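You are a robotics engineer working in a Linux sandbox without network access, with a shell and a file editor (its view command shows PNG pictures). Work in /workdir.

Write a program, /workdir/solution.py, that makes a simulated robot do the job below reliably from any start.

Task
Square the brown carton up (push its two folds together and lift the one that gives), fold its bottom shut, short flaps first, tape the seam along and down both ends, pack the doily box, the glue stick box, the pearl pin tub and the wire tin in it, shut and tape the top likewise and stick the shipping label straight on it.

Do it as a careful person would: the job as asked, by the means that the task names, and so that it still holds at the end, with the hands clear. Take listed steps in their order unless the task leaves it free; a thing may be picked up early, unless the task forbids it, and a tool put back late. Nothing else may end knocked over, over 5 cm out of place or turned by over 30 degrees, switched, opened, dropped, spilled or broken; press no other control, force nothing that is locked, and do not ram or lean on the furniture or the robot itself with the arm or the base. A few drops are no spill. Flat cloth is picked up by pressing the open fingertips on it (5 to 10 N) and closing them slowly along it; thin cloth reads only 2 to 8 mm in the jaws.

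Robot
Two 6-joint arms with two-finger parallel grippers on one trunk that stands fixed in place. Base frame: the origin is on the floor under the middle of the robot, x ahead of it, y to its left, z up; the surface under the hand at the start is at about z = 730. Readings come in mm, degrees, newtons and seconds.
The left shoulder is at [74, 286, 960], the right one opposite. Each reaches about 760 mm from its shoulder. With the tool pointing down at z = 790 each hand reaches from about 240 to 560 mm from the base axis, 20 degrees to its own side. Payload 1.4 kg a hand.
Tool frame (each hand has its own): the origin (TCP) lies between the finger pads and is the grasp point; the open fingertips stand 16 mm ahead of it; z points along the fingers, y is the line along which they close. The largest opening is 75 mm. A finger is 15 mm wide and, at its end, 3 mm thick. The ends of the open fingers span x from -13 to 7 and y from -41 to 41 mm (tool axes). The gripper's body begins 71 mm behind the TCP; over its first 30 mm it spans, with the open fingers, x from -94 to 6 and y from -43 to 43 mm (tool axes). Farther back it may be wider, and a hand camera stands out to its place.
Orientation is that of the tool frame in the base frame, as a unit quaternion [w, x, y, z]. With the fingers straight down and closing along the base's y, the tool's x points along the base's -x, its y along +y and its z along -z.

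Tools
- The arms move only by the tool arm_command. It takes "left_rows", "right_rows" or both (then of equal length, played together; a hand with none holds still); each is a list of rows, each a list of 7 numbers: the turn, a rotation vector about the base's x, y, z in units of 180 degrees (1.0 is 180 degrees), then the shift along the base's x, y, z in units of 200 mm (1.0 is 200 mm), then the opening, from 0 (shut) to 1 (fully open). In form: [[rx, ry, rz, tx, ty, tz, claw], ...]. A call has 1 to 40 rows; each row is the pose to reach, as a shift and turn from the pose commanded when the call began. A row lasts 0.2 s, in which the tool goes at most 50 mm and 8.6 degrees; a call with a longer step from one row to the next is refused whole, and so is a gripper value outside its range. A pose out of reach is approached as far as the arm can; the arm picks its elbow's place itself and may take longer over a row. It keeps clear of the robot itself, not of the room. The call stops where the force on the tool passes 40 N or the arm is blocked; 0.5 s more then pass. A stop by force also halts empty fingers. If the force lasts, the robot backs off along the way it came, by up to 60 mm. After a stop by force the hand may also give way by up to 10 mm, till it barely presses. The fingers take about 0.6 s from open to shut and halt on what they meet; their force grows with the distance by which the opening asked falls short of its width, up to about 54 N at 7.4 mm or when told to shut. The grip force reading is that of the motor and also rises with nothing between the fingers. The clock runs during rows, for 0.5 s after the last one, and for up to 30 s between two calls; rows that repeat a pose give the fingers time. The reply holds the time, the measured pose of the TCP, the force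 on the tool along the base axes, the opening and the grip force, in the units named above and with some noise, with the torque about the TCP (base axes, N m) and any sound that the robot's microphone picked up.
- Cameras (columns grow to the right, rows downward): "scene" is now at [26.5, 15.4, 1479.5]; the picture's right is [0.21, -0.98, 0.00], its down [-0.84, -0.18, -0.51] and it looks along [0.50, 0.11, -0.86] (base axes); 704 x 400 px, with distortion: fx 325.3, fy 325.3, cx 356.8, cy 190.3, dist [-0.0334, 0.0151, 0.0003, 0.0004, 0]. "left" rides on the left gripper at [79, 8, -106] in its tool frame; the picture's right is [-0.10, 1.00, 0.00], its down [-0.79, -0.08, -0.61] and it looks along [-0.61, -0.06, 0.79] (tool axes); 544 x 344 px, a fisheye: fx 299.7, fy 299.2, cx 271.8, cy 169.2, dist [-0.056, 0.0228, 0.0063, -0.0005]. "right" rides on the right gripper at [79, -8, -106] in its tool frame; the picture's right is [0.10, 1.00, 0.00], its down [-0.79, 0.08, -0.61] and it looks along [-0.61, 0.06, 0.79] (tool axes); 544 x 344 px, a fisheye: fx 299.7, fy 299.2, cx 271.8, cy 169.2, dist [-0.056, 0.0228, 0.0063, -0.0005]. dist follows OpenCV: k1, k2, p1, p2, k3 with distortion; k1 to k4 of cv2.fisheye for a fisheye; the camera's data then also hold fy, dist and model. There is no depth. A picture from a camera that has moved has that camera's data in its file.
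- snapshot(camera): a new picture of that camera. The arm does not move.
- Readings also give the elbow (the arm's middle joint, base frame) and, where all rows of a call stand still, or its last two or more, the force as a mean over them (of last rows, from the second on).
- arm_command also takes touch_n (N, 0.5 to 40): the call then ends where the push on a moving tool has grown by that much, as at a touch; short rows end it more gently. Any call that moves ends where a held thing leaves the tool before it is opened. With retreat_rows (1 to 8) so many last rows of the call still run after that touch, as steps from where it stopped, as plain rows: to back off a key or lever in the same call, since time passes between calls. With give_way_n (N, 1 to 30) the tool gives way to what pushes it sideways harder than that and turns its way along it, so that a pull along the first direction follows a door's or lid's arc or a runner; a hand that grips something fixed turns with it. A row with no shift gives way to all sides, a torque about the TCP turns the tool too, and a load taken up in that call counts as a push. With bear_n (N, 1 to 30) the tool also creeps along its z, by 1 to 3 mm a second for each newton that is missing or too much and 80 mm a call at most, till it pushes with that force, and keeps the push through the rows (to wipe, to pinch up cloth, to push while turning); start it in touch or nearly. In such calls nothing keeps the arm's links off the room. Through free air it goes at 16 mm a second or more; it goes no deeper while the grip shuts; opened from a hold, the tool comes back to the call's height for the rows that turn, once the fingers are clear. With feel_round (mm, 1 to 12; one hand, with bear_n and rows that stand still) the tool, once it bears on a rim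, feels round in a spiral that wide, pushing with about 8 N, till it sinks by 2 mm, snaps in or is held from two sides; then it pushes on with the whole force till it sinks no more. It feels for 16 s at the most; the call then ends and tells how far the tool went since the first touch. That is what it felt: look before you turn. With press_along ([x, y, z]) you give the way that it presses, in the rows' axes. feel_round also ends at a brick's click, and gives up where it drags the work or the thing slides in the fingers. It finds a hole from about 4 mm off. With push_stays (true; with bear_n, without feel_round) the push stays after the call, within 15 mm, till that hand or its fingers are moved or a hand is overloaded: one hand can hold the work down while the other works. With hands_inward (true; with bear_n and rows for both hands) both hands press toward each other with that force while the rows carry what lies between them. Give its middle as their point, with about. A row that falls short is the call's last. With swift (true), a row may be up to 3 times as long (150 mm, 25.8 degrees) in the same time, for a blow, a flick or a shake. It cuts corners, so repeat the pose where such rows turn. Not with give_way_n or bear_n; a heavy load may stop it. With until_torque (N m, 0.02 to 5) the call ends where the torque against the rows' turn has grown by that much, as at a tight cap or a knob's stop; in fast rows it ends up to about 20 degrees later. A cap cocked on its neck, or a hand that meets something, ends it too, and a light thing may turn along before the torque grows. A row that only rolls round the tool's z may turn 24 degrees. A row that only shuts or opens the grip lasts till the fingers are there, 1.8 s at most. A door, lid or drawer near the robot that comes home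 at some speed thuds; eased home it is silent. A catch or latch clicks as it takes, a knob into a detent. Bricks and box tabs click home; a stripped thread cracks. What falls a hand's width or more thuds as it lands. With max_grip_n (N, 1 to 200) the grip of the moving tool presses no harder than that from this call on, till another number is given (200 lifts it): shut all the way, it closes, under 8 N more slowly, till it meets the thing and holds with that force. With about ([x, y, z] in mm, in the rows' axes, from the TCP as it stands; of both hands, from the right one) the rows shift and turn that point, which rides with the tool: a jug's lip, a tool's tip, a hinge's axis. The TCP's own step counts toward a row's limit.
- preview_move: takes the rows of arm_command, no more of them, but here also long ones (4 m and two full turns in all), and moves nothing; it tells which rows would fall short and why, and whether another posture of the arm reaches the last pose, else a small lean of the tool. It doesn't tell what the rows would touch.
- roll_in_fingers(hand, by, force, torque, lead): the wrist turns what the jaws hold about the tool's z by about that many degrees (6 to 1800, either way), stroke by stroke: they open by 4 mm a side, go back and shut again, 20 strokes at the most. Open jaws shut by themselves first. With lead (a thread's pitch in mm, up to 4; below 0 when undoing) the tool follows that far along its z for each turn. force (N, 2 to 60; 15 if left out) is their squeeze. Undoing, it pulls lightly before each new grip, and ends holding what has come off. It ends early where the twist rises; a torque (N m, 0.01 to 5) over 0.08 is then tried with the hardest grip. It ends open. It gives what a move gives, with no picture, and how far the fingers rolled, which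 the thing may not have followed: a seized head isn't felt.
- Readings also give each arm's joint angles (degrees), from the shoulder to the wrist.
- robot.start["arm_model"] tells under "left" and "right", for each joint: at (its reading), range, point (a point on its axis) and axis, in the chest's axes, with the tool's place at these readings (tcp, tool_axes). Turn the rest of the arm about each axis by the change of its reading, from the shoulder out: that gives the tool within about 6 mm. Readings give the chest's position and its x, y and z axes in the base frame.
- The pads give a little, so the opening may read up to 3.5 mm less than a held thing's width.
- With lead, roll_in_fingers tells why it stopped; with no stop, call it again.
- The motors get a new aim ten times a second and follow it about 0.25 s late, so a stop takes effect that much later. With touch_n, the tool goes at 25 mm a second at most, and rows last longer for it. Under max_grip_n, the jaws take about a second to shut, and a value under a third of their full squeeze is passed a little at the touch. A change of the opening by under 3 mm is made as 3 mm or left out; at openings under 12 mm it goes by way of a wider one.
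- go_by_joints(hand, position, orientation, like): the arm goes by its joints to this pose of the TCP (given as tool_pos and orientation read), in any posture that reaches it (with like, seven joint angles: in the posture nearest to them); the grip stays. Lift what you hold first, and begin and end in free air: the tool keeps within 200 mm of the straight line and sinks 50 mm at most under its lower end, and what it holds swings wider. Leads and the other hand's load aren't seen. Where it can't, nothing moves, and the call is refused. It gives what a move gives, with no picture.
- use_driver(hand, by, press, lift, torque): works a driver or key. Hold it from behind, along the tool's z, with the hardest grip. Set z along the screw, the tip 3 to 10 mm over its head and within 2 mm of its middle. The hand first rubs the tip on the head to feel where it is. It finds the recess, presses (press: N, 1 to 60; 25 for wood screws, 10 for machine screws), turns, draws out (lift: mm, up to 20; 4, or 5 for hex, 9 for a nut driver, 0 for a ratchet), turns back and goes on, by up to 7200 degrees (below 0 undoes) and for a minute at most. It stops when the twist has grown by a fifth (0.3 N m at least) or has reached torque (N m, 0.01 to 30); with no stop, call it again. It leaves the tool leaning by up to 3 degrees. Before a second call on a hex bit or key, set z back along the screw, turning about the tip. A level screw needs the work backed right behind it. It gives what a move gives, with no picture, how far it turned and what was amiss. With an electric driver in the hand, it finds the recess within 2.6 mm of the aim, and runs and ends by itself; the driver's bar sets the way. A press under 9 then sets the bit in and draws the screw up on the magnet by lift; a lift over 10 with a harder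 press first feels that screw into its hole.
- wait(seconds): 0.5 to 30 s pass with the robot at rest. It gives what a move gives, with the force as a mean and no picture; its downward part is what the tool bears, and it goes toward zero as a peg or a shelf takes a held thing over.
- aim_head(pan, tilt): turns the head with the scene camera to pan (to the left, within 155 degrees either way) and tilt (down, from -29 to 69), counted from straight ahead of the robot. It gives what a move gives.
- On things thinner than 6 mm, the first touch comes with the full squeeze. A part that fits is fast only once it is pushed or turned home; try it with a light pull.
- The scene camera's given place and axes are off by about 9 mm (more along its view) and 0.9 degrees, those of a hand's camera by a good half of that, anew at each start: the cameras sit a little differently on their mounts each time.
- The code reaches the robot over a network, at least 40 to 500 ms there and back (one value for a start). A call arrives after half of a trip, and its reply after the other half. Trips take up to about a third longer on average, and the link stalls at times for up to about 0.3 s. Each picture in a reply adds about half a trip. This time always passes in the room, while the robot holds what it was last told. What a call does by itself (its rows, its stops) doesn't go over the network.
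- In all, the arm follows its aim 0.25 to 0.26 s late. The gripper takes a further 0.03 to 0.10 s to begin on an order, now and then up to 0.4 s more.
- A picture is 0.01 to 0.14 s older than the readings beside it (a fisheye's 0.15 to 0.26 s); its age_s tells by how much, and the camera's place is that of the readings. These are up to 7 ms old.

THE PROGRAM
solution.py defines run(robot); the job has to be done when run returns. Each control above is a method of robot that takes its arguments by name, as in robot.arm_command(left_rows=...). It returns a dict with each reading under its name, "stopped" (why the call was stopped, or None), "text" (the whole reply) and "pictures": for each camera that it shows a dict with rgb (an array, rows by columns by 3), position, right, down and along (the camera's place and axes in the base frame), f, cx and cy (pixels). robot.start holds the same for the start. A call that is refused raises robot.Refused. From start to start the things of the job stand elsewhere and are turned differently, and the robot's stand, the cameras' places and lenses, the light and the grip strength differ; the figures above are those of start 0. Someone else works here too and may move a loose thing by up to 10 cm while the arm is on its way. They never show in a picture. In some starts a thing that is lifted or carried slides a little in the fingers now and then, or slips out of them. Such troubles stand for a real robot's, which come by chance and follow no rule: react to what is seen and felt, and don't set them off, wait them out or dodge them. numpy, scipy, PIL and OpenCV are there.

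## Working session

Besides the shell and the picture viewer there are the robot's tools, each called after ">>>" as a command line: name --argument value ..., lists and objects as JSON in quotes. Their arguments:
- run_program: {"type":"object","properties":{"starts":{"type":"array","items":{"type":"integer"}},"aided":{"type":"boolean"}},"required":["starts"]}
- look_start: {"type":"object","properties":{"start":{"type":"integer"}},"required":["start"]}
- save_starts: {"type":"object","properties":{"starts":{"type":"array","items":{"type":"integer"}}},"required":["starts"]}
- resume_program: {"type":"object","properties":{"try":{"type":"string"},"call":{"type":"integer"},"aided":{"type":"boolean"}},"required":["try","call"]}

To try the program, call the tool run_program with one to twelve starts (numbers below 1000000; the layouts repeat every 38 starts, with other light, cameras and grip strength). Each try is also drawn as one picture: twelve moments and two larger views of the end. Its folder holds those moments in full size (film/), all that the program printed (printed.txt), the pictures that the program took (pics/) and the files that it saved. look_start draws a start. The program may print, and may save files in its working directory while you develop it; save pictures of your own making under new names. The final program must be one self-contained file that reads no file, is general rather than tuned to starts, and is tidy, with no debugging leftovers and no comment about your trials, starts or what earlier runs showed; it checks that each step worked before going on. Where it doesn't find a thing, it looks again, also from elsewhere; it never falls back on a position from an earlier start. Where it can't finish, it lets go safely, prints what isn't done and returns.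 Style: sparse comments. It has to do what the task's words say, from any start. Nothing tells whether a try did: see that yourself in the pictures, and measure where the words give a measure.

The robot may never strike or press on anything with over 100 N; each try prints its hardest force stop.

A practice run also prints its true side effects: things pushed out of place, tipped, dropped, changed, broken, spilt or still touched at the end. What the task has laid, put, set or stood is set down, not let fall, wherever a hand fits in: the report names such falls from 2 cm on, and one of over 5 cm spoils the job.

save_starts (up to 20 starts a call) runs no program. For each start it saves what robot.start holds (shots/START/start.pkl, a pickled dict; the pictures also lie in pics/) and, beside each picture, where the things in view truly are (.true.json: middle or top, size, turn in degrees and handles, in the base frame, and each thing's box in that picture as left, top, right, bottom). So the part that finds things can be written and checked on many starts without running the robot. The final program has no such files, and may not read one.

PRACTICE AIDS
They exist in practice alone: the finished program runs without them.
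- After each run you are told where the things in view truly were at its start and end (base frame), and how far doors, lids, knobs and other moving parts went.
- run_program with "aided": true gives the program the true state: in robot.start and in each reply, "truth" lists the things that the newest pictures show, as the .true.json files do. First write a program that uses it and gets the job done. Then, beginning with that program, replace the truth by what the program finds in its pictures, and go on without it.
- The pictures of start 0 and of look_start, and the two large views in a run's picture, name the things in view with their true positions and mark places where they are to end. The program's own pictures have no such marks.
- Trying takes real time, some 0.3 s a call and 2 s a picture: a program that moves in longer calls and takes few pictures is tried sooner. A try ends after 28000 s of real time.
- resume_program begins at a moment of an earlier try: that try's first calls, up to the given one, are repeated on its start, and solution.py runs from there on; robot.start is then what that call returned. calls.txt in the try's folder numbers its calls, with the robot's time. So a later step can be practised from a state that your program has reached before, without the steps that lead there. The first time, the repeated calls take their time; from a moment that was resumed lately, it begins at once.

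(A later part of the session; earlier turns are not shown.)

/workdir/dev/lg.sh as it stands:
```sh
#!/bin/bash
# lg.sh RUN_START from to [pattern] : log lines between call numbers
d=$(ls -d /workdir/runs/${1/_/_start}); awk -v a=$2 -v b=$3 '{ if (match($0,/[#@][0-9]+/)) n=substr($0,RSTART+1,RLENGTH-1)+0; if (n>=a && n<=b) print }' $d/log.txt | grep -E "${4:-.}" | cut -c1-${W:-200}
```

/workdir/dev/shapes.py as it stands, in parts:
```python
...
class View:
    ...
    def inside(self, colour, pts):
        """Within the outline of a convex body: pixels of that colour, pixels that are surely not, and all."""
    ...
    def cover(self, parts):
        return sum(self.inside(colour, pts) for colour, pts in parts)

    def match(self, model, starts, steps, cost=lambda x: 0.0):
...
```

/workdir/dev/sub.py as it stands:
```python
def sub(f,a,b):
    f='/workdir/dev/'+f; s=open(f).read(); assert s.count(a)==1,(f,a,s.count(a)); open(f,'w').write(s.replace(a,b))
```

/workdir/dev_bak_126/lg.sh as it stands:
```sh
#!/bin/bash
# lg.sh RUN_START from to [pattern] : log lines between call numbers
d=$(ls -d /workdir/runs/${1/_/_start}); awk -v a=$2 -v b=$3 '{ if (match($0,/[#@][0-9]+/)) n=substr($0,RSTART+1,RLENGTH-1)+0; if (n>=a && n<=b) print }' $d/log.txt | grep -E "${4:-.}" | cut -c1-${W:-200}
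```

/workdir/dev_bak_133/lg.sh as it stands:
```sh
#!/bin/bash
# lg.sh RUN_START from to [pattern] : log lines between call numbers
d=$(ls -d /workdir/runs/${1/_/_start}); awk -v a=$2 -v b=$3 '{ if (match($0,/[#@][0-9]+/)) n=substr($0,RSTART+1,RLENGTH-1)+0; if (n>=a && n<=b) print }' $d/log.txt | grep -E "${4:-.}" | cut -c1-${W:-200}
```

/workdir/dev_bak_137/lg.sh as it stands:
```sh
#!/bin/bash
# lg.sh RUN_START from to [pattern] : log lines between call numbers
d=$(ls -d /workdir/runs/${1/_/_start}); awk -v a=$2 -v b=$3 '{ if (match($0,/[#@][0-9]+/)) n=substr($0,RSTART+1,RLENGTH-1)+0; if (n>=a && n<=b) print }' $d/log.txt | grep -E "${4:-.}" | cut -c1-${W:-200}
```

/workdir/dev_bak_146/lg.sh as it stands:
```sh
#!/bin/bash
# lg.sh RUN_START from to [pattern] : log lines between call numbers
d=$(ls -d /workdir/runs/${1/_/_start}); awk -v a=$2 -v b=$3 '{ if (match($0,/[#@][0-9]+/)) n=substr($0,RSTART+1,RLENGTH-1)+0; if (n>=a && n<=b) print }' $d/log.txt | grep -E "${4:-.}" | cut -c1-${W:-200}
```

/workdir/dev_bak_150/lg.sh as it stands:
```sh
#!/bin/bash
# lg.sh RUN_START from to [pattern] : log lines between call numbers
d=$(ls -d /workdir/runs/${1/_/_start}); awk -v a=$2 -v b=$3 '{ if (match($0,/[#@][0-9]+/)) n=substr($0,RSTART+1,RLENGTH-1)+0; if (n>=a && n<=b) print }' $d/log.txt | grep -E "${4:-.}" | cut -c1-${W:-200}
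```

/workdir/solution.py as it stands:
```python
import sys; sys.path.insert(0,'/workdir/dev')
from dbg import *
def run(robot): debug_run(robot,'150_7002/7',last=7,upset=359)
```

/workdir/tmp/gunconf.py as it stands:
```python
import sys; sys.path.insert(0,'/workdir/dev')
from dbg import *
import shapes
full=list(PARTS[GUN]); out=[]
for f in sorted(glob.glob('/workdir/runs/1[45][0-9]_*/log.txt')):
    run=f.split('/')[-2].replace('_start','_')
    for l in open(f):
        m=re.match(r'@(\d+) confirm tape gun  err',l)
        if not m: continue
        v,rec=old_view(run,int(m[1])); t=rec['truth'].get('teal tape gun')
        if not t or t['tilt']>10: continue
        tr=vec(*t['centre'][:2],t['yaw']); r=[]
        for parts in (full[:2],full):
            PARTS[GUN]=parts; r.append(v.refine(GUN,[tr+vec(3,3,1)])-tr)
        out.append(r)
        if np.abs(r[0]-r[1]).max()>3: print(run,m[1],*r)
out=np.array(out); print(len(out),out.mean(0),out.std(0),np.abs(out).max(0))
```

```bash
cd /workdir/dev; W=170 ./lg.sh 151_7002 364 482 | grep -v "^@.*carton" | grep -v "view:37\|withdraw:26\|withdraw:37" | head -110
```

```text
@366 locate glue stick box worth 0.85 [353.  309.5 -16. ] err [22.  10.5] 21.0 TILT 93 0.1s
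@367 locate glue stick box worth 0.84 [352.9 309.4 -16. ] err [21.9 10.4] 21.0 TILT 93 0.1s
  #368 take:61<relocate:163  L [325.5 317.1 780.1] F[ 0.4 -0.4  2.4] o74.5   
  #369 view:36<confirm:127 {'seconds': 0.5} L [325.4 317.1 780. ] F[ 0.  -0.7  0.1] o74.5 R [ 272.5 -431.5  996.6] F[ 0.1 -0.9  0.4] o12.0   
!! #370 Upset the glue stick box has moved confirm:136<take:62
@370 confirm glue stick box the glue stick box has moved err [21.9 10.4] 21.0 TILT 93
  ? #373 withdraw:38<attempt:18 margin 8 gap 999 plate -2
  #373 withdraw:38<attempt:18  L [318.5 318.6 798.4] F[-0.3 -0.8 -1.9] o74.5 R [ 272.5 -431.5  996.6] F[0.1 0.1 0.1] o24.1   {'left hand out of reach, approached as far a
  #374 withdraw:38<attempt:18  L [318.6 318.6 798.4] F[ 0.5 -0.2 -1.5] o74.5 R [ 272.5 -431.5  996.6] F[ 0.1 -1.   0. ] o24.1   {'left hand out of reach, approached as fa
!! #374 Upset row 1 (row 1: the arm would meet the robot's body; short by 19.0 mm and 0.0 degrees) withdraw:38<attempt:18
  ? #377 withdraw:38<attempt:18 margin 8 gap 999 plate 8
  #377 withdraw:38<attempt:18  L [319.4 317.  828.3] F[ 0.   0.2 -1.2] o74.5 R [ 272.4 -431.5  996.6] F[ 0.4 -0.3 -0.1] o36.1   
  #378 withdraw:40<attempt:18  L [275.1 403.6 999.6] F[-0.6 -0.9 -0.8] o74.5   
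@381 locate glue stick box worth 0.84 [352.9 309.4 -16.6] err [21.9 10.4] 20.4 TILT 93 0.1s
@382 locate glue stick box worth 0.85 [352.9 309.5 -16. ] err [21.9 10.5] 21.0 TILT 93 0.1s
  #383 take:61<relocate:163  L [324.  315.5 783.1] F[-0.6  0.   1.5] o74.5   
  #384 view:36<confirm:127 {'seconds': 0.5} L [323.8 315.5 783. ] F[-1.3 -0.1  0.3] o74.5 R [ 272.4 -431.5  996.6] F[0.9 0.2 0.1] o36.1   
@385 confirm glue stick box  err [21.9 10.5] 21.0 TILT 93
  #386 pick:71<take:64 {'touch_n': 12} L [324.5 318.2 743.4] F[-0.6  0.1  1.8] o61.6   
  #387 pick:75<take:64 {'max_grip_n': 7} L [325.1 317.9 743.2] F[-0.1  0.2 -0.9] o21.6   
  #388 pick:76<take:64 {'max_grip_n': 18} L [325.1 317.9 743.2] F[-0.4  0.1  0.4] o21.3   
  #389 topple:95<pick:78 {'max_grip_n': 200} L [325.1 317.9 743.2] F[0.2 0.2 0.6] o75.0   
  ? #390 topple:96<pick:78 margin 6 gap 999 plate 2
  #390 topple:96<pick:78  L [315.4 281.3 758.4] F[-0.3  1.6  1.5] o75.0   {'left hand out of reach, approached as far as the arm can': "row 9 (row 9: the arm would meet t
  #391 topple:96<pick:78  L [315.4 281.2 758.4] F[0.7 0.6 1.7] o75.0   {'left hand out of reach, approached as far as the arm can': "row 1 (row 1: the arm would meet the 
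!! #391 Upset row 1 (row 1: the arm would meet the robot's body; short by 12.0 mm and 0.0 degrees) topple:96<pick:78
  ? #394 withdraw:38<attempt:18 margin 6 gap 999 plate -9
  #394 withdraw:38<attempt:18  L [315.4 281.4 759.1] F[ 0.7  0.3 -1.2] o75.0 R [ 272.4 -431.5  996.6] F[ 0.5 -0.5  0.1] o47.9   {'left hand out of reach, approached as fa
  #395 withdraw:38<attempt:18  L [315.5 281.4 759.1] F[ 1.1  0.2 -0.8] o75.0 R [ 272.4 -431.5  996.6] F[-0.1  0.4  0.9] o47.9   {'left hand out of reach, approached as fa
!! #395 Upset row 1 (row 1: the arm would meet the robot's body; short by 14.0 mm and 0.0 degrees) withdraw:38<attempt:18
  ? #398 withdraw:38<attempt:18 margin 7 gap 999 plate 8
  #398 withdraw:38<attempt:18  L [315.6 281.2 760. ] F[ 0.7  0.6 -1.7] o75.0 R [ 272.3 -431.5  996.6] F[-0.5  0.3  0.1] o59.9   {'left hand out of reach, approached as fa
  #399 withdraw:38<attempt:18  L [315.6 281.2 760. ] F[ 1.2 -0.1 -1.3] o75.0 R [ 272.3 -431.5  996.6] F[-0.5 -0.4  0. ] o59.9   {'left hand out of reach, approached as fa
!! #399 Upset row 1 (row 1: the arm would meet the robot's body; short by 18.0 mm and 0.0 degrees) withdraw:38<attempt:18
  #402 withdraw:38<attempt:18  L [328.5 276.5 777.6] F[ 0.6  1.  -2.4] o75.0 R [ 272.3 -431.5  996.6] F[ 0.6 -0.3  0.2] o72.0   
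  #403 withdraw:40<attempt:18  L [ 272.6  404.5 1001.3] F[-2.1 -2.4 -1.4] o75.0   
@406 locate glue stick box worth 0.86 [346.  315.1  -9.1] err [17.   9.1] 11.9 TILT 87 0.0s
@407 locate glue stick box worth 0.86 [346.  315.   -9.1] err [17.  9.] 11.9 TILT 87 0.1s
  #408 take:61<relocate:163  L [314.1 320.4 795. ] F[-0.7 -0.6  0.5] o75.0   
  #409 view:36<confirm:127 {'seconds': 0.5} L [314.  320.5 794.9] F[ 0.1 -0.4  0.4] o75.0 R [ 272.3 -431.5  996.6] F[ 0.4 -0.4  0.1] o72.0   
!! #410 Upset the glue stick box has moved confirm:136<take:62
@410 confirm glue stick box the glue stick box has moved err [17.  9.] 11.9 TILT 87
  #413 withdraw:38<attempt:18  L [305.3 320.3 847. ] F[-0.6 -0.2 -2. ] o75.0 R [ 272.3 -431.5  996.6] F[-0.3  0.2  0.2] o75.0   
  #414 withdraw:40<attempt:18  L [ 273.   406.8 1000.2] F[-1.7 -1.6 -0.5] o75.0   
@417 locate glue stick box worth 0.86 [346.  315.2  -8.9] err [17.   9.2] 12.1 TILT 87 0.1s
@418 locate glue stick box worth 0.86 [345.8 315.2  -8.7] err [16.8  9.2] 12.3 TILT 87 0.1s
  #419 take:61<relocate:163  L [313.4 319.7 795.8] F[0.9 0.7 1.6] o75.0   
  #420 view:36<confirm:127 {'seconds': 0.5} L [313.4 320.2 795.4] F[0.5 1.  1.2] o75.0 R [ 272.2 -431.5  996.6] F[-0.8 -0.8  0.5] o75.0   
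@421 confirm glue stick box  err [16.8  9.2] 12.3 TILT 87
  #422 pick:71<take:64 {'touch_n': 12} L [314.  321.2 750.7] F[0.  0.2 0.9] o62.4   
  #423 pick:75<take:64 {'max_grip_n': 7} L [313.9 321.  749.9] F[-0.5  0.5 -0.1] o21.8   
  #424 pick:76<take:64 {'max_grip_n': 18} L [313.9 321.  749.9] F[ 0.2 -0.5  1.1] o21.6   
  #425 topple:95<pick:78 {'max_grip_n': 200} L [313.9 321.  749.9] F[ 0.4  0.4 -0.2] o75.0   
  #426 topple:96<pick:78  L [305.5 265.5 769.2] F[-0.6  1.1 -2.2] o75.0   
!! #426 Upset the glue stick box stood on its side pick:79<take:64
  #429 withdraw:38<attempt:18  L [296.9 266.4 823.1] F[ 0.   1.1 -1.3] o75.0 R [ 272.2 -431.5  996.6] F[0.5 0.3 0.3] o75.0   
  #430 withdraw:40<attempt:18  L [ 271.9  404.2 1000.3] F[-1.3 -1.  -1.9] o75.0   
@433 locate glue stick box worth 0.95 [320.8 324.4  33.5] err [ 5.8 -2.6] -0.5 0.1s
@434 locate glue stick box worth 0.95 [320.7 324.5  33.3] err [ 5.7 -2.5] -0.7 0.1s
  #435 take:61<relocate:163  L [302.6 320.3 795.4] F[ 0.1 -0.1  1.4] o75.0   
  #436 view:36<confirm:127 {'seconds': 0.5} L [302.5 320.3 795.4] F[-0.4 -0.1  0.9] o75.0 R [ 272.2 -431.5  996.6] F[ 0.7 -0.3 -0.5] o75.0   
@437 confirm glue stick box  err [ 2.9 -4.4] -1.1
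  #438 pick:71<take:64 {'touch_n': 12} L [300.8 317.4 750.6] F[-0.5 -0.1  1.2] o61.9   
  #439 pick:75<take:64 {'max_grip_n': 7} L [301.9 317.6 749.8] F[ 0.5  0.1 -0.3] o39.5   
  #440 pick:76<take:64 {'max_grip_n': 18} L [301.9 317.6 749.8] F[ 0.  -0.4 -0.7] o39.2   
  #441 pick:85<take:64  L [302.5 317.3 774. ] F[-0.5  0.  -2.5] o39.2   
@441 spot (array([284., 208., 730.]), -52.319670704620194, 75) 0.2s
  #442 set_down:146<relocate:165  L [270.3 225.2 771.7] F[ 0.1 -0.1  0.7] o39.2   
  #443 set_down:147<relocate:165 {'touch_n': 6} L [270.2 224.4 749.7] F[-0.1  0.2 -0.2] o39.2  stopped in row 7 (left hand): touch [line] 
  #444 set_down:148<relocate:165 {'max_grip_n': 200} L [270.2 224.5 749.5] F[ 0.2 -0.4 -1.2] o62.2   
  #445 set_down:151<relocate:165  L [270.3 224.5 869.6] F[ 0.3  0.7 -0.7] o62.2   
  #446 relocate:166<pack:237  L [272.  404.6 999.7] F[-1.  -1.  -1.7] o62.2   
@449 locate glue stick box worth 0.94 [285.  205.9 -52. ] err [ 5.  -2.1] -1.0 0.0s
  #450 take:61<pack:236  L [276.9 217.6 798.6] F[-0.4 -0.2  1.9] o73.4   
  #451 view:36<confirm:127 {'seconds': 0.5} L [276.8 217.7 798.6] F[0.  0.3 0.2] o73.4 R [ 272.2 -431.5  996.6] F[-0.5  0.   0.8] o75.0   
@452 confirm glue stick box  err [ 5.  -1.5] -0.7
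  #453 pick:71<take:64 {'touch_n': 12} L [277.2 219.8 754.2] F[ 0.4 -0.3  1.3] o62.4   
  #454 pick:75<take:64 {'max_grip_n': 7} L [276.7 219.5 753.3] F[ 0.2 -0.1  1. ] o39.5   
  #455 pick:76<take:64 {'max_grip_n': 18} L [276.7 219.5 753.3] F[-0.4  0.4  0.8] o39.2   
  #456 pick:85<take:64  L [276.7 220.2 777.9] F[ 0.8  0.  -1.7] o39.2   
  #457 stow:201<pack:241  L [276.5 218.7 890.5] F[ 0.6 -0.9 -0.6] o30.5  stopped in row 5 (left hand): the held thing left the tool; the commanded pose is now the measure
!! #457 Upset stopped in row 5 (left hand): the held thing left the tool; the commanded pose is now the measured one stow:201<pack:241
  #460 withdraw:38<attempt:18  L [274.2 221.5 944.9] F[-1.   0.2 -1.1] o12.0 R [ 272.2 -431.5  996.6] F[-0.1 -0.3  0.6] o75.0   
  #461 withdraw:40<attempt:18  L [ 272.2  404.6 1000. ] F[-0.2  0.  -1.3] o12.0   
@464 locate glue stick box worth 0.94 [285.1 206.1 -50.3] err [ 5.1 -2.9] -0.3 0.0s
  #465 take:61<pack:236  L [275.7 217.2 799.8] F[ 0.   0.3 -0.2] o75.0   
  #466 view:36<confirm:127 {'seconds': 0.5} L [275.6 217.2 799.8] F[0.7 0.8 0.3] o75.0 R [ 272.2 -431.5  996.6] F[-0.2  0.5 -0.7] o75.0   
@467 confirm glue stick box  err [ 4.8 -3. ] -0.3
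  #468 pick:71<take:64 {'touch_n': 12} L [277.2 218.1 754.3] F[-0.2 -0.2  0.6] o62.4   
  #469 pick:75<take:64 {'max_grip_n': 7} L [277.1 218.  753.9] F[ 0.3 -1.  -0.4] o39.5   
  #470 pick:76<take:64 {'max_grip_n': 18} L [277.1 218.  753.9] F[-0.4 -0.3  1.3] o39.5   
  #471 pick:85<take:64  L [277.2 218.1 778.3] F[-0.2 -0.4 -2.3] o39.5   
  #472 stow:201<pack:241  L [360.3   9.7 958.4] F[-3.8  2.2 -2.9] o39.5   
@473 expect [-1.1 -0.4  0.8] c[407, 51, 777] y-45 t90 bbf=90 fbf=90 lbf=90 lw=87 rbf=90
  #474 stow:203<pack:241  L [378.7  23.4 825.5] F[-1.6  1.9  0.2] o39.5   
  #475 stow:205<pack:241 {'touch_n': 8} L [382.8  31.6 777.4] F[-2.6  1.7  1.8] o39.5   
  #476 stow:209<pack:241 {'max_grip_n': 200} L [383.6  32.  775.2] F[-2.6  3.8  0. ] o48.4   
  #477 stow:211<pack:241  L [362.9   9.4 958.1] F[ 0.9 -1.1 -0.5] o48.4   
  #478 look_in:214<packed:219  L [337.3  33.3 947.2] F[-0.4  0.6 -0.5] o75.0   
  #479 view:36<look_in:215 {'seconds': 0.5} L [337.3  33.3 947.3] F[-0.1 -0.5 -0.5] o75.0 R [ 272.2 -431.5  996.6] F[ 0.1 -0.7  0.6] o75.0   
  #481 packed:220<pack:242  L [ 273.3  404.2 1000.3] F[-2.2 -1.5 -0.8] o75.0   
@482 packed True 0.1s
== 8 packing the doily box call 482 t942 | c[407, 51, 777] y-45 t90 bbf=90 fbf=90 lbf=90 lw=87 rbf=90 | glue -3,38,18 y2 t0
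```

```bash
cd /workdir/dev; sed -n 88,100p dbg.py; grep -n "def topple" -A12 pack.py
```

```text
    return np.array(P,float)
def plate_clear(p,R,jaws=75):
    P=p+hand_points(jaws)@R.T
    return np.maximum(P[:,0]-160,P[:,2]-862).min()
def arm_spheres(kin,p,R,jaws):
    q,P=kin.solve(p,R)
    if q is None: return None
    _,_,ax,_=kin.forward(q); s,el,j4,w=P; d=unit(w-j4); n=ax[1]; a5=np.cross(d,n)
    L=lambda a,b,k: [a+(b-a)*t for t in np.linspace(0,1,k)]
    o=[(c,33.3) for c in L(w+a5*68+d*5.6,w+d*5.6,3)]+[(c,36) for c in L(j4,el,14)]+[(c,40) for c in L(el,s,10)]+[(el+unit(np.cross(j4-el,n))*25,85)]+[(j4+n*s*12+a5*3.6,43.3) for s in(-1,1)]
    o+=[(c,24) for c in L(w,p+R@vec(-44,0,-100),4)]+[(p+R@vec(a,s*40,-69),5) for a in np.linspace(-87,-3,4) for s in(-1,0,1)]
    o+=[(c,6) for s in(-1,1) for c in L(p+R@vec(0,s*(jaws/2+2),8),p+R@vec(-15,s*(jaws/2+12),-45),3)+[p+R@vec(-50,s*(jaws/2+12),-40),p+R@vec(-84,s*(jaws/2+12),-50)]]
    o+=[(p+R@vec(79,0,-119),16),(p+R@vec(40,0,-117),10),(p+R@vec(-88,0,-100),10)]
87:    def topple(self, name):
88-        """Pushes a box that stands on its side between the fingers over, to where there is more room."""
89-        rig, h = self.rig, HAND_FOR[name]
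90-        p, R = rig.aim[h]
91-        p = p * [1, 1, 0] + Z * (TABLE + SIZE[name][1] - 12 - 16 * R[2, 2])
92-        blocks, inside = self.eyes.blocks(name), room_in(self.eyes.extent)
93-        way = max((R[:, 1] * 60, R[:, 1] * -60),
94-                  key=lambda way: min(clearance(p + way, R, 75, blocks), inside[cells(p + way)] - 30, rig.kin[h].margin(p + way, R)))
95-        rig.grip(h, 75)
96-        rig.follow({h: [(p, R), (p + way, R)]}, step=8)
97-
98-    def holding(self, c, yaw):
99-        """The hand's pose with the held item standing at this place."""
```

```bash
cd /workdir/dev; python3 - <<'E'
from sub import sub
sub('shapes.py',"""        return sum(self.inside(colour, pts) for colour, pts in parts)
""","""        fingers = self.cam.name in HANDS  # they would pass for any dark part
        return sum(self.inside(colour, pts) for colour, pts in parts if not (fingers and colour == 'dark'))
""")
sub('main.py',"times=7","times=10")
E
python3 /workdir/tmp/gunconf.py; cp /workdir/full.py /workdir/solution.py; cat /workdir/solution.py; python3 -c "
print([(n,n%38) for n in range(7012,7070)])"
```

```text
131 [[2.3 2.  0.5]
 [2.3 2.  0.5]] [[4.4 3.1 1.2]
 [4.4 3.1 1.2]] [[19.9  7.9  8.1]
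 [19.9  7.9  8.1]]
import sys; sys.path.insert(0,'/workdir/dev')
from dbg import *
def run(robot): debug_run(robot,brief=True)
[(7012, 20), (7013, 21), (7014, 22), (7015, 23), (7016, 24), (7017, 25), (7018, 26), (7019, 27), (7020, 28), (7021, 29), (7022, 30), (7023, 31), (7024, 32), (7025, 33), (7026, 34), (7027, 35), (7028, 36), (7029, 37), (7030, 0), (7031, 1), (7032, 2), (7033, 3), (7034, 4), (7035, 5), (7036, 6), (7037, 7), (7038, 8), (7039, 9), (7040, 10), (7041, 11), (7042, 12), (7043, 13), (7044, 14), (7045, 15), (7046, 16), (7047, 17), (7048, 18), (7049, 19), (7050, 20), (7051, 21), (7052, 22), (7053, 23), (7054, 24), (7055, 25), (7056, 26), (7057, 27), (7058, 28), (7059, 29), (7060, 30), (7061, 31), (7062, 32), (7063, 33), (7064, 34), (7065, 35), (7066, 36), (7067, 37), (7068, 0), (7069, 1)]
```

>>> run_program --starts '[7033,7044,7012,7013,7014,7015,7016,7017,7018,7019,7020,7021]' --aided true

```text
start 7033: the program ran to its end; ended at 124 s after 99 calls; force stops 0; side effects: none; picture: runs/152_start7033/film.png
truly, at the start (base frame, mm): doily box middle [642.0, 86.0, 746.0], turned -51.0 degrees; brown carton inside top [388.0, 114.0, 803.0], turned -124.0 degrees; glue stick box middle [723.0, 376.0, 741.0], turned -149.0 degrees; pearl pin tub middle [433.0, -229.0, 747.0], turned -12.0 degrees; wire tin middle [445.0, -408.0, 743.0], turned 155.0 degrees; shipping label middle [781.0, 204.0, 805.0], turned -135.0 degrees; brown carton left bottom flap middle [374.0, 160.0, 738.0], turned to 0.0 degrees (shut 90.0, open 0.0); brown carton front bottom flap middle [354.0, 137.0, 732.0], turned to 0.0 degrees (shut 90.0, open 0.0); brown carton left wall middle [438.0, 117.0, 738.0], turned to 2.0 degrees (shut 90.0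, open 0.0); brown carton back bottom flap middle [275.0, 21.0, 741.0], turned to 0.0 degrees (shut 90.0, open 0.0); brown carton left top flap middle [502.0, 73.0, 738.0], turned to 0.0 degrees (shut 90.0, open 0.0); teal tape gun middle [215.0, -301.0, 759.0], turned -24.0 degrees; brown carton front top flap middle [488.0, 46.0, 732.0], turned to 0.0 degrees (shut 90.0, open 0.0); brown carton back wall middle [343.0, -24.0, 741.0], turned to 178.0 degrees (shut 90.0, open 0.0); brown carton right bottom flap middle [262.0, -6.0, 734.0], turned to -0.0 degrees (shut 90.0, open 0.0); brown carton right wall middle [326.0, -49.0, 734.0], turned to 2.0 degrees (shut 90.0, open 0.0)
truly, at the end (base frame, mm): doily box middle [642.0, 86.0, 746.0], turned -51.0 degrees; brown carton inside top [388.0, 114.0, 803.0], turned -124.0 degrees; glue stick box middle [723.0, 376.0, 741.0], turned -149.0 degrees; pearl pin tub middle [433.0, -229.0, 747.0], turned -12.0 degrees; wire tin middle [445.0, -408.0, 743.0], turned 155.0 degrees; shipping label middle [781.0, 204.0, 805.0], turned -135.0 degrees; teal tape gun middle [215.0, -301.0, 759.0], turned -24.0 degrees; brown carton left bottom flap middle [374.0, 160.0, 738.0], turned to 0.0 degrees (shut 90.0, open 0.0); brown carton front bottom flap middle [354.0, 137.0, 732.0], turned to 0.0 degrees (shut 90.0, open 0.0); brown carton left wall middle [438.0, 117.0, 738.0], turned to 2.0 degrees (shut 90.0, open 0.0)
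truly, parts that move: brown carton left bottom flap turns from 90 (shut) to 0 (open) degrees: 0 at the start, 0 to 0 on the way, 0 at the end; brown carton front bottom flap turns from 90 (shut) to 0 (open) degrees: 0 at the start, 0 to 0 on the way, 0 at the end; brown carton left wall turns from 90 (shut) to 0 (open) degrees: 2 at the start, 2 to 2 on the way, 2 at the end; brown carton back bottom flap turns from 90 (shut) to 0 (open) degrees: 0 at the start, 0 to 0 on the way, 0 at the end; brown carton left top flap turns from 90 (shut) to 0 (open) degrees: 0 at the start, 0 to 0 on the way, 0 at the end; brown carton front top flap turns from 90 (shut) to 0 (open) degrees: 0 at the start, 0 to 0 on the way, 0 at the end; brown carton back wall turns from 90 (shut) to 0 (open) degrees: 178 at the start, 178 to 178 on the way, 178 at the end; brown carton right bottom flap turns from 90 (shut) to 0 (open) degrees: -0 at the start, -0 to -0 on the way, -0 at the end
!! #99 Stuck the glue stick box can't be found find:123<survey:108
STUCK in 0 finding the things c[421, 92, 732] y-124 t0 lw=2

start 7044: the program ran to its end; ended at 1254 s after 569 calls; force stops 0; side effects: none; picture: runs/152_start7044/film.png
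truly, at the start (base frame, mm): brown carton middle [391.0, 30.0, 732.0], turned -103.0 degrees; doily box middle [601.0, 159.0, 746.0], turned 122.0 degrees; brown carton inside top [352.0, 39.0, 803.0], turned -103.0 degrees; glue stick box middle [646.0, 314.0, 741.0], turned 145.0 degrees; pearl pin tub middle [481.0, -271.0, 747.0], turned -106.0 degrees; wire tin middle [466.0, -406.0, 743.0], turned 82.0 degrees; shipping label middle [776.0, 184.0, 805.0], turned -132.0 degrees; brown carton left bottom flap middle [323.0, 77.0, 738.0], turned to 0.0 degrees (shut 90.0, open 0.0); brown carton left wall middle [398.0, 59.0, 738.0], turned to 2.0 degrees (shut 90.0, open 0.0); brown carton back bottom flap middle [279.0, -87.0, 741.0], turned to 0.0 degrees (shut 90.0, open 0.0); brown carton back wall middle [358.0, -106.0, 741.0], turned to 178.0 degrees (shut 90.0, open 0.0); brown carton front bottom flap middle [312.0, 49.0, 732.0], turned to 0.0 degrees (shut 90.0, open 0.0); brown carton back top flap middle [437.0, -125.0, 741.0], turned to 0.0 degrees (shut 90.0, open 0.0); brown carton left top flap middle [473.0, 41.0, 738.0], turned to 0.0 degrees (shut 90.0, open 0.0); teal tape gun middle [216.0, -301.0, 759.0], turned -22.0 degrees; brown carton front top flap middle [470.0, 11.0, 732.0], turned to 0.0 degrees (shut 90.0, open 0.0)
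truly, at the end (base frame, mm): brown carton middle [478.0, -14.0, 777.0], turned -54.0 degrees; brown carton inside top [420.0, -57.0, 738.0], turned -54.0 degrees; shipping label middle [403.0, -67.0, 826.0], turned -143.0 degrees; teal tape gun middle [407.0, -342.0, 759.0], turned 55.0 degrees; brown carton back wall middle [366.0, -104.0, 777.0], turned to 92.7 degrees (shut 90.0, open 0.0); brown carton back top flap middle [395.0, -83.0, 823.0], turned to 90.1 degrees (shut 90.0, open 0.0); brown carton right top flap middle [460.0, -113.0, 819.0], turned to 90.4 degrees (shut 90.0, open 0.0); brown carton right wall middle [483.0, -141.0, 777.0], turned to 87.3 degrees (shut 90.0, open 0.0); brown carton left wall middle [362.0, 23.0, 777.0], turned to 87.3 degrees (shut 90.0, open 0.0)
truly, parts that move: brown carton left bottom flap turns from 90 (shut) to 0 (open) degrees: 0 at the start, -5 to 99.1 on the way, 89.7 at the end; brown carton left wall turns from 90 (shut) to 0 (open) degrees: 2 at the start, 2 to 135 on the way, 87.3 at the end; brown carton back bottom flap turns from 90 (shut) to 0 (open) degrees: 0 at the start, -1.3 to 90.4 on the way, 90 at the end; brown carton back wall turns from 90 (shut) to 0 (open) degrees: 178 at the start, 45 to 178 on the way, 92.7 at the end; brown carton front bottom flap turns from 90 (shut) to 0 (open) degrees: 0 at the start, -0.2 to 90.6 on the way, 90 at the end; brown carton back top flap turns from 90 (shut) to 0 (open) degrees: 0 at the start, -1.1 to 90.4 on the way, 90.1 at the end; brown carton left top flap turns from 90 (shut) to 0 (open) degrees: 0 at the start, -5.2 to 96.8 on the way, 89.8 at the end; brown carton front top flap turns from 90 (shut) to 0 (open) degrees: 0 at the start, -2.6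 to 90.4 on the way, 90.2 at the end
!! #72 Upset the pearl pin tub has moved confirm:136<take:62
@312 taped [1.0, 1.0, 1.0] 0.3s
@526 taped [1.0, 1.0, 1.0] 0.3s
  ~ label 0.0 1.0120036934441368
== done call 569 t1252 c[478, -14, 777] y-54 t90 bbf=90 btf=90 fbf=90 ftf=90 lbf=90 ltf=90 lw=87 rbf=90 rtf=90 | doily -19,-5,23 y7 t0 | glue -7,53,18 y11 t0 | pearl 0,2,56 y-15 t0 | wire -54,-7,52 y-31 t0 | shipping -5,-20,96 y-89 t0

start 7012: the program ran to its end; ended at 1035 s after 535 calls; force stops 0; side effects: none; picture: runs/152_start7012/film.png
truly, at the start (base frame, mm): brown carton middle [318.0, -67.0, 732.0], turned -84.0 degrees; doily box middle [411.0, 161.0, 746.0], turned 153.0 degrees; brown carton inside top [278.0, -72.0, 803.0], turned -84.0 degrees; glue stick box middle [276.0, 283.0, 741.0], turned 136.0 degrees; pearl pin tub middle [564.0, -211.0, 747.0], turned -116.0 degrees; wire tin middle [662.0, -318.0, 743.0], turned 89.0 degrees; shipping label middle [543.0, 318.0, 805.0], turned -90.0 degrees; brown carton left wall middle [314.0, -38.0, 738.0], turned to 2.0 degrees (shut 90.0, open 0.0); brown carton left top flap middle [391.0, -29.0, 738.0], turned to 0.0 degrees (shut 90.0, open 0.0); brown carton left bottom flap middle [237.0, -46.0, 738.0], turned to 0.0 degrees (shut 90.0, open 0.0); teal tape gun middle [431.0, -415.0, 759.0], turned 19.0 degrees; brown carton front top flap middle [399.0, -59.0, 732.0], turned to 0.0 degrees (shut 90.0, open 0.0); brown carton front bottom flap middle [237.0, -76.0, 732.0], turned to 0.0 degrees (shut 90.0, open 0.0); label feeder middle [569.0, 318.0, 767.0], turned -90.0 degrees; brown carton right bottom flap middle [260.0, -245.0, 734.0], turned to -0.0 degrees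 (shut 90.0, open 0.0); brown carton right wall middle [337.0, -237.0, 734.0], turned to 2.0 degrees (shut 90.0, open 0.0)
truly, at the end (base frame, mm): brown carton middle [472.0, -15.0, 777.0], turned -53.0 degrees; brown carton inside top [414.0, -58.0, 738.0], turned -53.0 degrees; glue stick box middle [441.0, -20.0, 748.0], turned 127.0 degrees; shipping label middle [400.0, -68.0, 826.0], turned -144.0 degrees; doily ruffle middle [214.0, 574.0, 769.0], turned 31.0 degrees; ribbon bow middle [320.0, 595.0, 762.0], turned 101.0 degrees; doily ruffle middle [132.0, 558.0, 769.0], turned -16.0 degrees; teal tape gun middle [428.0, -415.0, 759.0], turned 19.0 degrees; doily ruffle middle [198.0, 659.0, 769.0], turned -110.0 degrees; pick board middle [206.0, 617.0, 743.0], turned -79.0 degrees; doily ruffle middle [280.0, 675.0, 769.0], turned -63.0 degrees; label feeder middle [569.0, 319.0, 767.0], turned -90.0 degrees; brown carton back wall middle [361.0, -106.0, 777.0], turned to 92.7 degrees (shut 90.0, open 0.0); brown carton back top flap middle [389.0, -84.0, 823.0], turned to 90.1 degrees (shut 90.0, open 0.0); brown carton right top flap middle [455.0, -114.0, 819.0], turned to 90.6 degrees (shut 90.0, open 0.0); brown carton right wall middle [477.0, -142.0, 777.0], turned to 87.3 degrees (shut 90.0, open 0.0)
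truly, parts that move: brown carton left wall turns from 90 (shut) to 0 (open) degrees: 2 at the start, 2 to 135 on the way, 87.3 at the end; brown carton left top flap turns from 90 (shut) to 0 (open) degrees: 0 at the start, -5.4 to 96 on the way, 89.8 at the end; brown carton left bottom flap turns from 90 (shut) to 0 (open) degrees: 0 at the start, -4.7 to 96.7 on the way, 89.7 at the end; brown carton front top flap turns from 90 (shut) to 0 (open) degrees: 0 at the start, -1.3 to 90.4 on the way, 90.2 at the end; brown carton front bottom flap turns from 90 (shut) to 0 (open) degrees: 0 at the start, -0.3 to 90.5 on the way, 90 at the end; brown carton right bottom flap turns from 90 (shut) to 0 (open) degrees: -0 at the start, -0 to 161.4 on the way, 89.7 at the end; brown carton right wall turns from 90 (shut) to 0 (open) degrees: 2 at the start, 2 to 91.2 on the way, 87.3 at the end; brown carton back bottom flap turns from 90 (shut) to 0 (open) degrees: 0 at the start, -1.3 to 90.4 on the way, 90 at the end
@271 taped [1.0, 1.0, 1.0] 0.3s
@483 taped [1.0, 1.0, 1.0] 0.3s
  ~ label -1.4144210815429688 1.0002885503231764
== done call 535 t1034 c[472, -15, 777] y-53 t90 bbf=90 btf=90 fbf=90 ftf=90 lbf=90 ltf=90 lw=87 rbf=90 rtf=91 | doily -18,-2,23 y9 t0 | glue -18,44,18 y0 t0 | pearl 2,2,56 y33 t0 | wire -51,-5,52 y10 t0 | shipping -4,-18,96 y89 t0

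start 7013: the program ran to its end; ended at 986 s after 553 calls; force stops 0; side effects: none; picture: runs/152_start7013/film.png
truly, at the start (base frame, mm): brown carton middle [339.0, -26.0, 732.0], turned -79.0 degrees; doily box middle [356.0, 159.0, 746.0], turned -53.0 degrees; brown carton inside top [300.0, -34.0, 803.0], turned -79.0 degrees; glue stick box middle [365.0, 272.0, 741.0], turned -28.0 degrees; pearl pin tub middle [614.0, -276.0, 747.0], turned -138.0 degrees; wire tin middle [708.0, -323.0, 743.0], turned -36.0 degrees; shipping label middle [514.0, 308.0, 805.0], turned -90.0 degrees; ribbon bow middle [355.0, 559.0, 762.0], turned 101.0 degrees; doily ruffle middle [249.0, 539.0, 769.0], turned 31.0 degrees; doily ruffle middle [316.0, 639.0, 769.0], turned -63.0 degrees; doily ruffle middle [233.0, 623.0, 769.0], turned -110.0 degrees; doily ruffle middle [167.0, 523.0, 769.0], turned -16.0 degrees; pick board middle [241.0, 581.0, 743.0], turned -79.0 degrees; doily ruffle middle [151.0, 607.0, 769.0], turned -157.0 degrees; teal tape gun middle [471.0, -450.0, 759.0], turned 21.0 degrees; label feeder middle [540.0, 308.0, 767.0], turned -90.0 degrees
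truly, at the end (base frame, mm): brown carton middle [475.0, -6.0, 777.0], turned -48.0 degrees; shipping label middle [407.0, -65.0, 826.0], turned -139.0 degrees; doily ruffle middle [249.0, 539.0, 769.0], turned 31.0 degrees; doily ruffle middle [167.0, 523.0, 769.0], turned -16.0 degrees; ribbon bow middle [355.0, 559.0, 762.0], turned 101.0 degrees; doily ruffle middle [233.0, 623.0, 769.0], turned -110.0 degrees; pick board middle [241.0, 581.0, 743.0], turned -79.0 degrees; doily ruffle middle [316.0, 639.0, 769.0], turned -63.0 degrees; doily ruffle middle [151.0, 607.0, 769.0], turned -157.0 degrees; teal tape gun middle [468.0, -452.0, 759.0], turned 21.0 degrees; label feeder middle [540.0, 308.0, 767.0], turned -90.0 degrees; brown carton back wall middle [372.0, -106.0, 777.0], turned to 92.7 degrees (shut 90.0, open 0.0); brown carton back top flap middle [398.0, -83.0, 823.0], turned to 90.2 degrees (shut 90.0, open 0.0); brown carton right top flap middle [466.0, -107.0, 819.0], turned to 89.9 degrees (shut 90.0, open 0.0); brown carton right wall middle [491.0, -132.0, 777.0], turned to 87.3 degrees (shut 90.0, open 0.0)
truly, parts that move: brown carton right bottom flap turns from 90 (shut) to 0 (open) degrees: -0 at the start, -0 to 161.8 on the way, 89.7 at the end; brown carton left wall turns from 90 (shut) to 0 (open) degrees: 2 at the start, 2 to 135 on the way, 87.3 at the end; brown carton left top flap turns from 90 (shut) to 0 (open) degrees: 0 at the start, -5.2 to 97.7 on the way, 89.9 at the end; brown carton front top flap turns from 90 (shut) to 0 (open) degrees: 0 at the start, -1.3 to 90.3 on the way, 90.2 at the end; brown carton left bottom flap turns from 90 (shut) to 0 (open) degrees: 0 at the start, -5.2 to 97.2 on the way,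 89.7 at the end; brown carton front bottom flap turns from 90 (shut) to 0 (open) degrees: 0 at the start, 0 to 90.5 on the way, 90 at the end; brown carton back wall turns from 90 (shut) to 0 (open) degrees: 178 at the start, 45 to 178 on the way, 92.7 at the end; brown carton back top flap turns from 90 (shut) to 0 (open) degrees: 0 at the start, -1.5 to 90.3 on the way, 90.2 at the end
@269 taped [1.0, 1.0, 1.0] 0.3s
@501 taped [1.0, 1.0, 1.0] 0.3s
  ~ label -2.009552001953125 1.010387811634349
== done call 553 t986 c[475, -6, 777] y-48 t90 bbf=90 btf=90 fbf=90 ftf=90 lbf=90 ltf=90 lw=87 rbf=90 rtf=90 | doily -23,-10,23 y4 t0 | glue 2,48,18 y5 t0 | pearl -4,-3,56 y-31 t0 | wire -58,-7,52 y-90 t0 | shipping -5,-18,96 y89 t0

start 7014: the program ran to its end; ended at 1079 s after 575 calls; force stops 0; side effects: none; picture: runs/152_start7014/film.png
truly, at the start (base frame, mm): brown carton middle [304.0, -62.0, 732.0], turned -79.0 degrees; doily box middle [412.0, 103.0, 746.0], turned -50.0 degrees; brown carton inside top [265.0, -69.0, 803.0], turned -79.0 degrees; glue stick box middle [332.0, 221.0, 741.0], turned 30.0 degrees; pearl pin tub middle [600.0, -338.0, 747.0], turned -80.0 degrees; wire tin middle [537.0, -290.0, 743.0], turned 132.0 degrees; shipping label middle [479.0, 273.0, 805.0], turned -90.0 degrees; brown carton back wall middle [330.0, -199.0, 741.0], turned to 178.0 degrees (shut 90.0, open 0.0); brown carton left top flap middle [374.0, -17.0, 738.0], turned to 0.0 degrees (shut 90.0, open 0.0); brown carton left wall middle [298.0, -32.0, 738.0], turned to 2.0 degrees (shut 90.0, open 0.0); brown carton back bottom flap middle [250.0, -215.0, 741.0], turned to 0.0 degrees (shut 90.0, open 0.0); brown carton back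 top flap middle [410.0, -184.0, 741.0], turned to 0.0 degrees (shut 90.0, open 0.0); brown carton front top flap middle [383.0, -46.0, 732.0], turned to 0.0 degrees (shut 90.0, open 0.0); brown carton left bottom flap middle [222.0, -47.0, 738.0], turned to 0.0 degrees (shut 90.0, open 0.0); brown carton front bottom flap middle [224.0, -77.0, 732.0], turned to 0.0 degrees (shut 90.0, open 0.0); label feeder middle [505.0, 273.0, 767.0], turned -90.0 degrees
truly, at the end (base frame, mm): brown carton middle [471.0, -15.0, 777.0], turned -52.0 degrees; shipping label middle [402.0, -69.0, 825.0], turned -142.0 degrees; doily ruffle middle [214.0, 504.0, 769.0], turned 31.0 degrees; ribbon bow middle [320.0, 524.0, 762.0], turned 101.0 degrees; doily ruffle middle [132.0, 488.0, 769.0], turned -16.0 degrees; doily ruffle middle [280.0, 604.0, 769.0], turned -63.0 degrees; doily ruffle middle [198.0, 588.0, 769.0], turned -110.0 degrees; pick board middle [206.0, 546.0, 743.0], turned -79.0 degrees; teal tape gun middle [434.0, -486.0, 759.0], turned 22.0 degrees; doily ruffle middle [115.0, 572.0, 769.0], turned -157.0 degrees; label feeder middle [505.0, 273.0, 767.0], turned -90.0 degrees; brown carton back wall middle [362.0, -108.0, 777.0], turned to 92.7 degrees (shut 90.0, open 0.0); brown carton back top flap middle [390.0, -86.0, 823.0], turned to 90.1 degrees (shut 90.0, open 0.0); brown carton right top flap middle [456.0, -114.0, 819.0], turned to 90.6 degrees (shut 90.0, open 0.0); brown carton right wall middle [479.0, -141.0, 777.0], turned to 87.3 degrees (shut 90.0, open 0.0)
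truly, parts that move: brown carton back wall turns from 90 (shut) to 0 (open) degrees: 178 at the start, 45 to 178 on the way, 92.7 at the end; brown carton left top flap turns from 90 (shut) to 0 (open) degrees: 0 at the start, -5.7 to 95.8 on the way, 89.8 at the end; brown carton left wall turns from 90 (shut) to 0 (open) degrees: 2 at the start, 2 to 135 on the way, 87.3 at the end; brown carton back bottom flap turns from 90 (shut) to 0 (open) degrees: 0 at the start, -1.3 to 90.3 on the way, 90 at the end; brown carton back top flap turns from 90 (shut) to 0 (open) degrees: 0 at the start, -1.3 to 90.4 on the way, 90.1 at the end; brown carton front top flap turns from 90 (shut) to 0 (open) degrees: 0 at the start, -3 to 90.4 on the way, 90.2 at the end; brown carton left bottom flap turns from 90 (shut) to 0 (open) degrees: 0 at the start, -5.4 to 99 on the way, 89.7 at the end; brown carton front bottom flap turns from 90 (shut) to 0 (open) degrees: 0 at the start, 0 to 90.4 on the way, 90 at the end
!! #113 Upset the doily box can't be moved out of the way make_way:99<square:127
@307 taped [1.0, 1.0, 1.0] 0.3s
@523 taped [1.0, 1.0, 1.0] 0.3s
  ~ label -1.2873306274414062 1.0174284395198523
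== done call 575 t1078 c[471, -15, 777] y-52 t90 bbf=90 btf=90 fbf=90 ftf=90 lbf=90 ltf=90 lw=87 rbf=90 rtf=91 | doily -22,-7,23 y9 t0 | glue -1,54,18 y10 t0 | pearl -1,1,56 y82 t0 | wire -51,-8,52 y80 t0 | shipping -3,-16,95 y-90 t0

start 7015: the program ran to its end; ended at 1016 s after 576 calls; force stops 0; side effects: none; picture: runs/152_start7015/film.png
truly, at the start (base frame, mm): brown carton middle [404.0, -105.0, 732.0], turned -61.0 degrees; doily box middle [442.0, 174.0, 746.0], turned 41.0 degrees; brown carton inside top [370.0, -124.0, 803.0], turned -61.0 degrees; glue stick box middle [270.0, 258.0, 741.0], turned 13.0 degrees; pearl pin tub middle [640.0, -212.0, 747.0], turned -69.0 degrees; wire tin middle [676.0, -320.0, 743.0], turned 153.0 degrees; shipping label middle [546.0, 273.0, 805.0], turned -73.0 degrees; doily ruffle middle [249.0, 539.0, 769.0], turned 31.0 degrees; brown carton front bottom flap middle [333.0, -145.0, 732.0], turned to 0.0 degrees (shut 90.0, open 0.0); brown carton left bottom flap middle [322.0, -117.0, 738.0], turned to 0.0 degrees (shut 90.0, open 0.0); brown carton back bottom flap middle [401.0, -267.0, 741.0], turned to 0.0 degrees (shut 90.0, open 0.0); doily ruffle middle [167.0, 523.0, 769.0], turned -16.0 degrees; brown carton left wall middle [390.0, -79.0, 738.0], turned to 2.0 degrees (shut 90.0, open 0.0); ribbon bow middle [355.0, 559.0, 762.0], turned 101.0 degrees; brown carton back wall middle [473.0, -227.0, 741.0], turned to 178.0 degrees (shut 90.0, open 0.0); doily ruffle middle [233.0, 623.0, 769.0], turned -110.0 degrees
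truly, at the end (base frame, mm): brown carton middle [473.0, -15.0, 777.0], turned -55.0 degrees; glue stick box middle [439.0, -12.0, 748.0], turned -53.0 degrees; shipping label middle [395.0, -65.0, 825.0], turned -145.0 degrees; doily ruffle middle [249.0, 539.0, 769.0], turned 31.0 degrees; doily ruffle middle [167.0, 523.0, 769.0], turned -16.0 degrees; ribbon bow middle [355.0, 559.0, 762.0], turned 101.0 degrees; doily ruffle middle [233.0, 623.0, 769.0], turned -110.0 degrees; pick board middle [241.0, 581.0, 743.0], turned -79.0 degrees; doily ruffle middle [316.0, 639.0, 769.0], turned -63.0 degrees; teal tape gun middle [462.0, -455.0, 759.0], turned 18.0 degrees; doily ruffle middle [151.0, 607.0, 769.0], turned -157.0 degrees; label feeder middle [571.0, 281.0, 767.0], turned -73.0 degrees; brown carton back wall middle [358.0, -101.0, 777.0], turned to 92.7 degrees (shut 90.0, open 0.0); brown carton right top flap middle [452.0, -114.0, 819.0], turned to 89.8 degrees (shut 90.0, open 0.0); brown carton back top flap middle [388.0, -81.0, 823.0], turned to 90.1 degrees (shut 90.0, open 0.0); brown carton right wall middle [473.0, -142.0, 777.0], turned to 87.3 degrees (shut 90.0, open 0.0)
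truly, parts that move: brown carton front bottom flap turns from 90 (shut) to 0 (open) degrees: 0 at the start, -0.4 to 90.4 on the way, 90 at the end; brown carton left bottom flap turns from 90 (shut) to 0 (open) degrees: 0 at the start, -5 to 94.7 on the way, 89.7 at the end; brown carton back bottom flap turns from 90 (shut) to 0 (open) degrees: 0 at the start, -1.3 to 90.3 on the way, 90 at the end; brown carton left wall turns from 90 (shut) to 0 (open) degrees: 2 at the start, 2 to 135 on the way, 87.3 at the end; brown carton back wall turns from 90 (shut) to 0 (open) degrees: 178 at the start, 45 to 178 on the way, 92.7 at the end; brown carton left top flap turns from 90 (shut) to 0 (open) degrees: 0 at the start, -5.3 to 95.5 on the way, 89.8 at the end; brown carton front top flap turns from 90 (shut) to 0 (open) degrees: 0 at the start, -1.5 to 90.3 on the way, 90.1 at the end; brown carton back top flap turns from 90 (shut) to 0 (open) degrees: 0 at the start, -1.7 to 90.3 on the way, 90.1 at the end
!! #168 Upset the pearl pin tub has moved confirm:136<take:62
@308 taped [1.0, 1.0, 1.0] 0.3s
@522 taped [1.0, 1.0, 1.0] 0.3s
  ~ label -1.1017074584960938 1.0024238227146813
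== done call 576 t1016 c[473, -15, 777] y-55 t90 bbf=90 btf=90 fbf=90 ftf=90 lbf=90 ltf=90 lw=87 rbf=90 rtf=90 | doily -20,-3,23 y9 t0 | glue -25,46,18 y2 t3 | pearl 4,4,56 y36 t0 | wire -49,-4,52 y-32 t0 | shipping -7,-21,95 y-90 t0

start 7016: the program ran to its end; ended at 976 s after 545 calls; force stops 0; side effects: none; picture: runs/152_start7016/film.png
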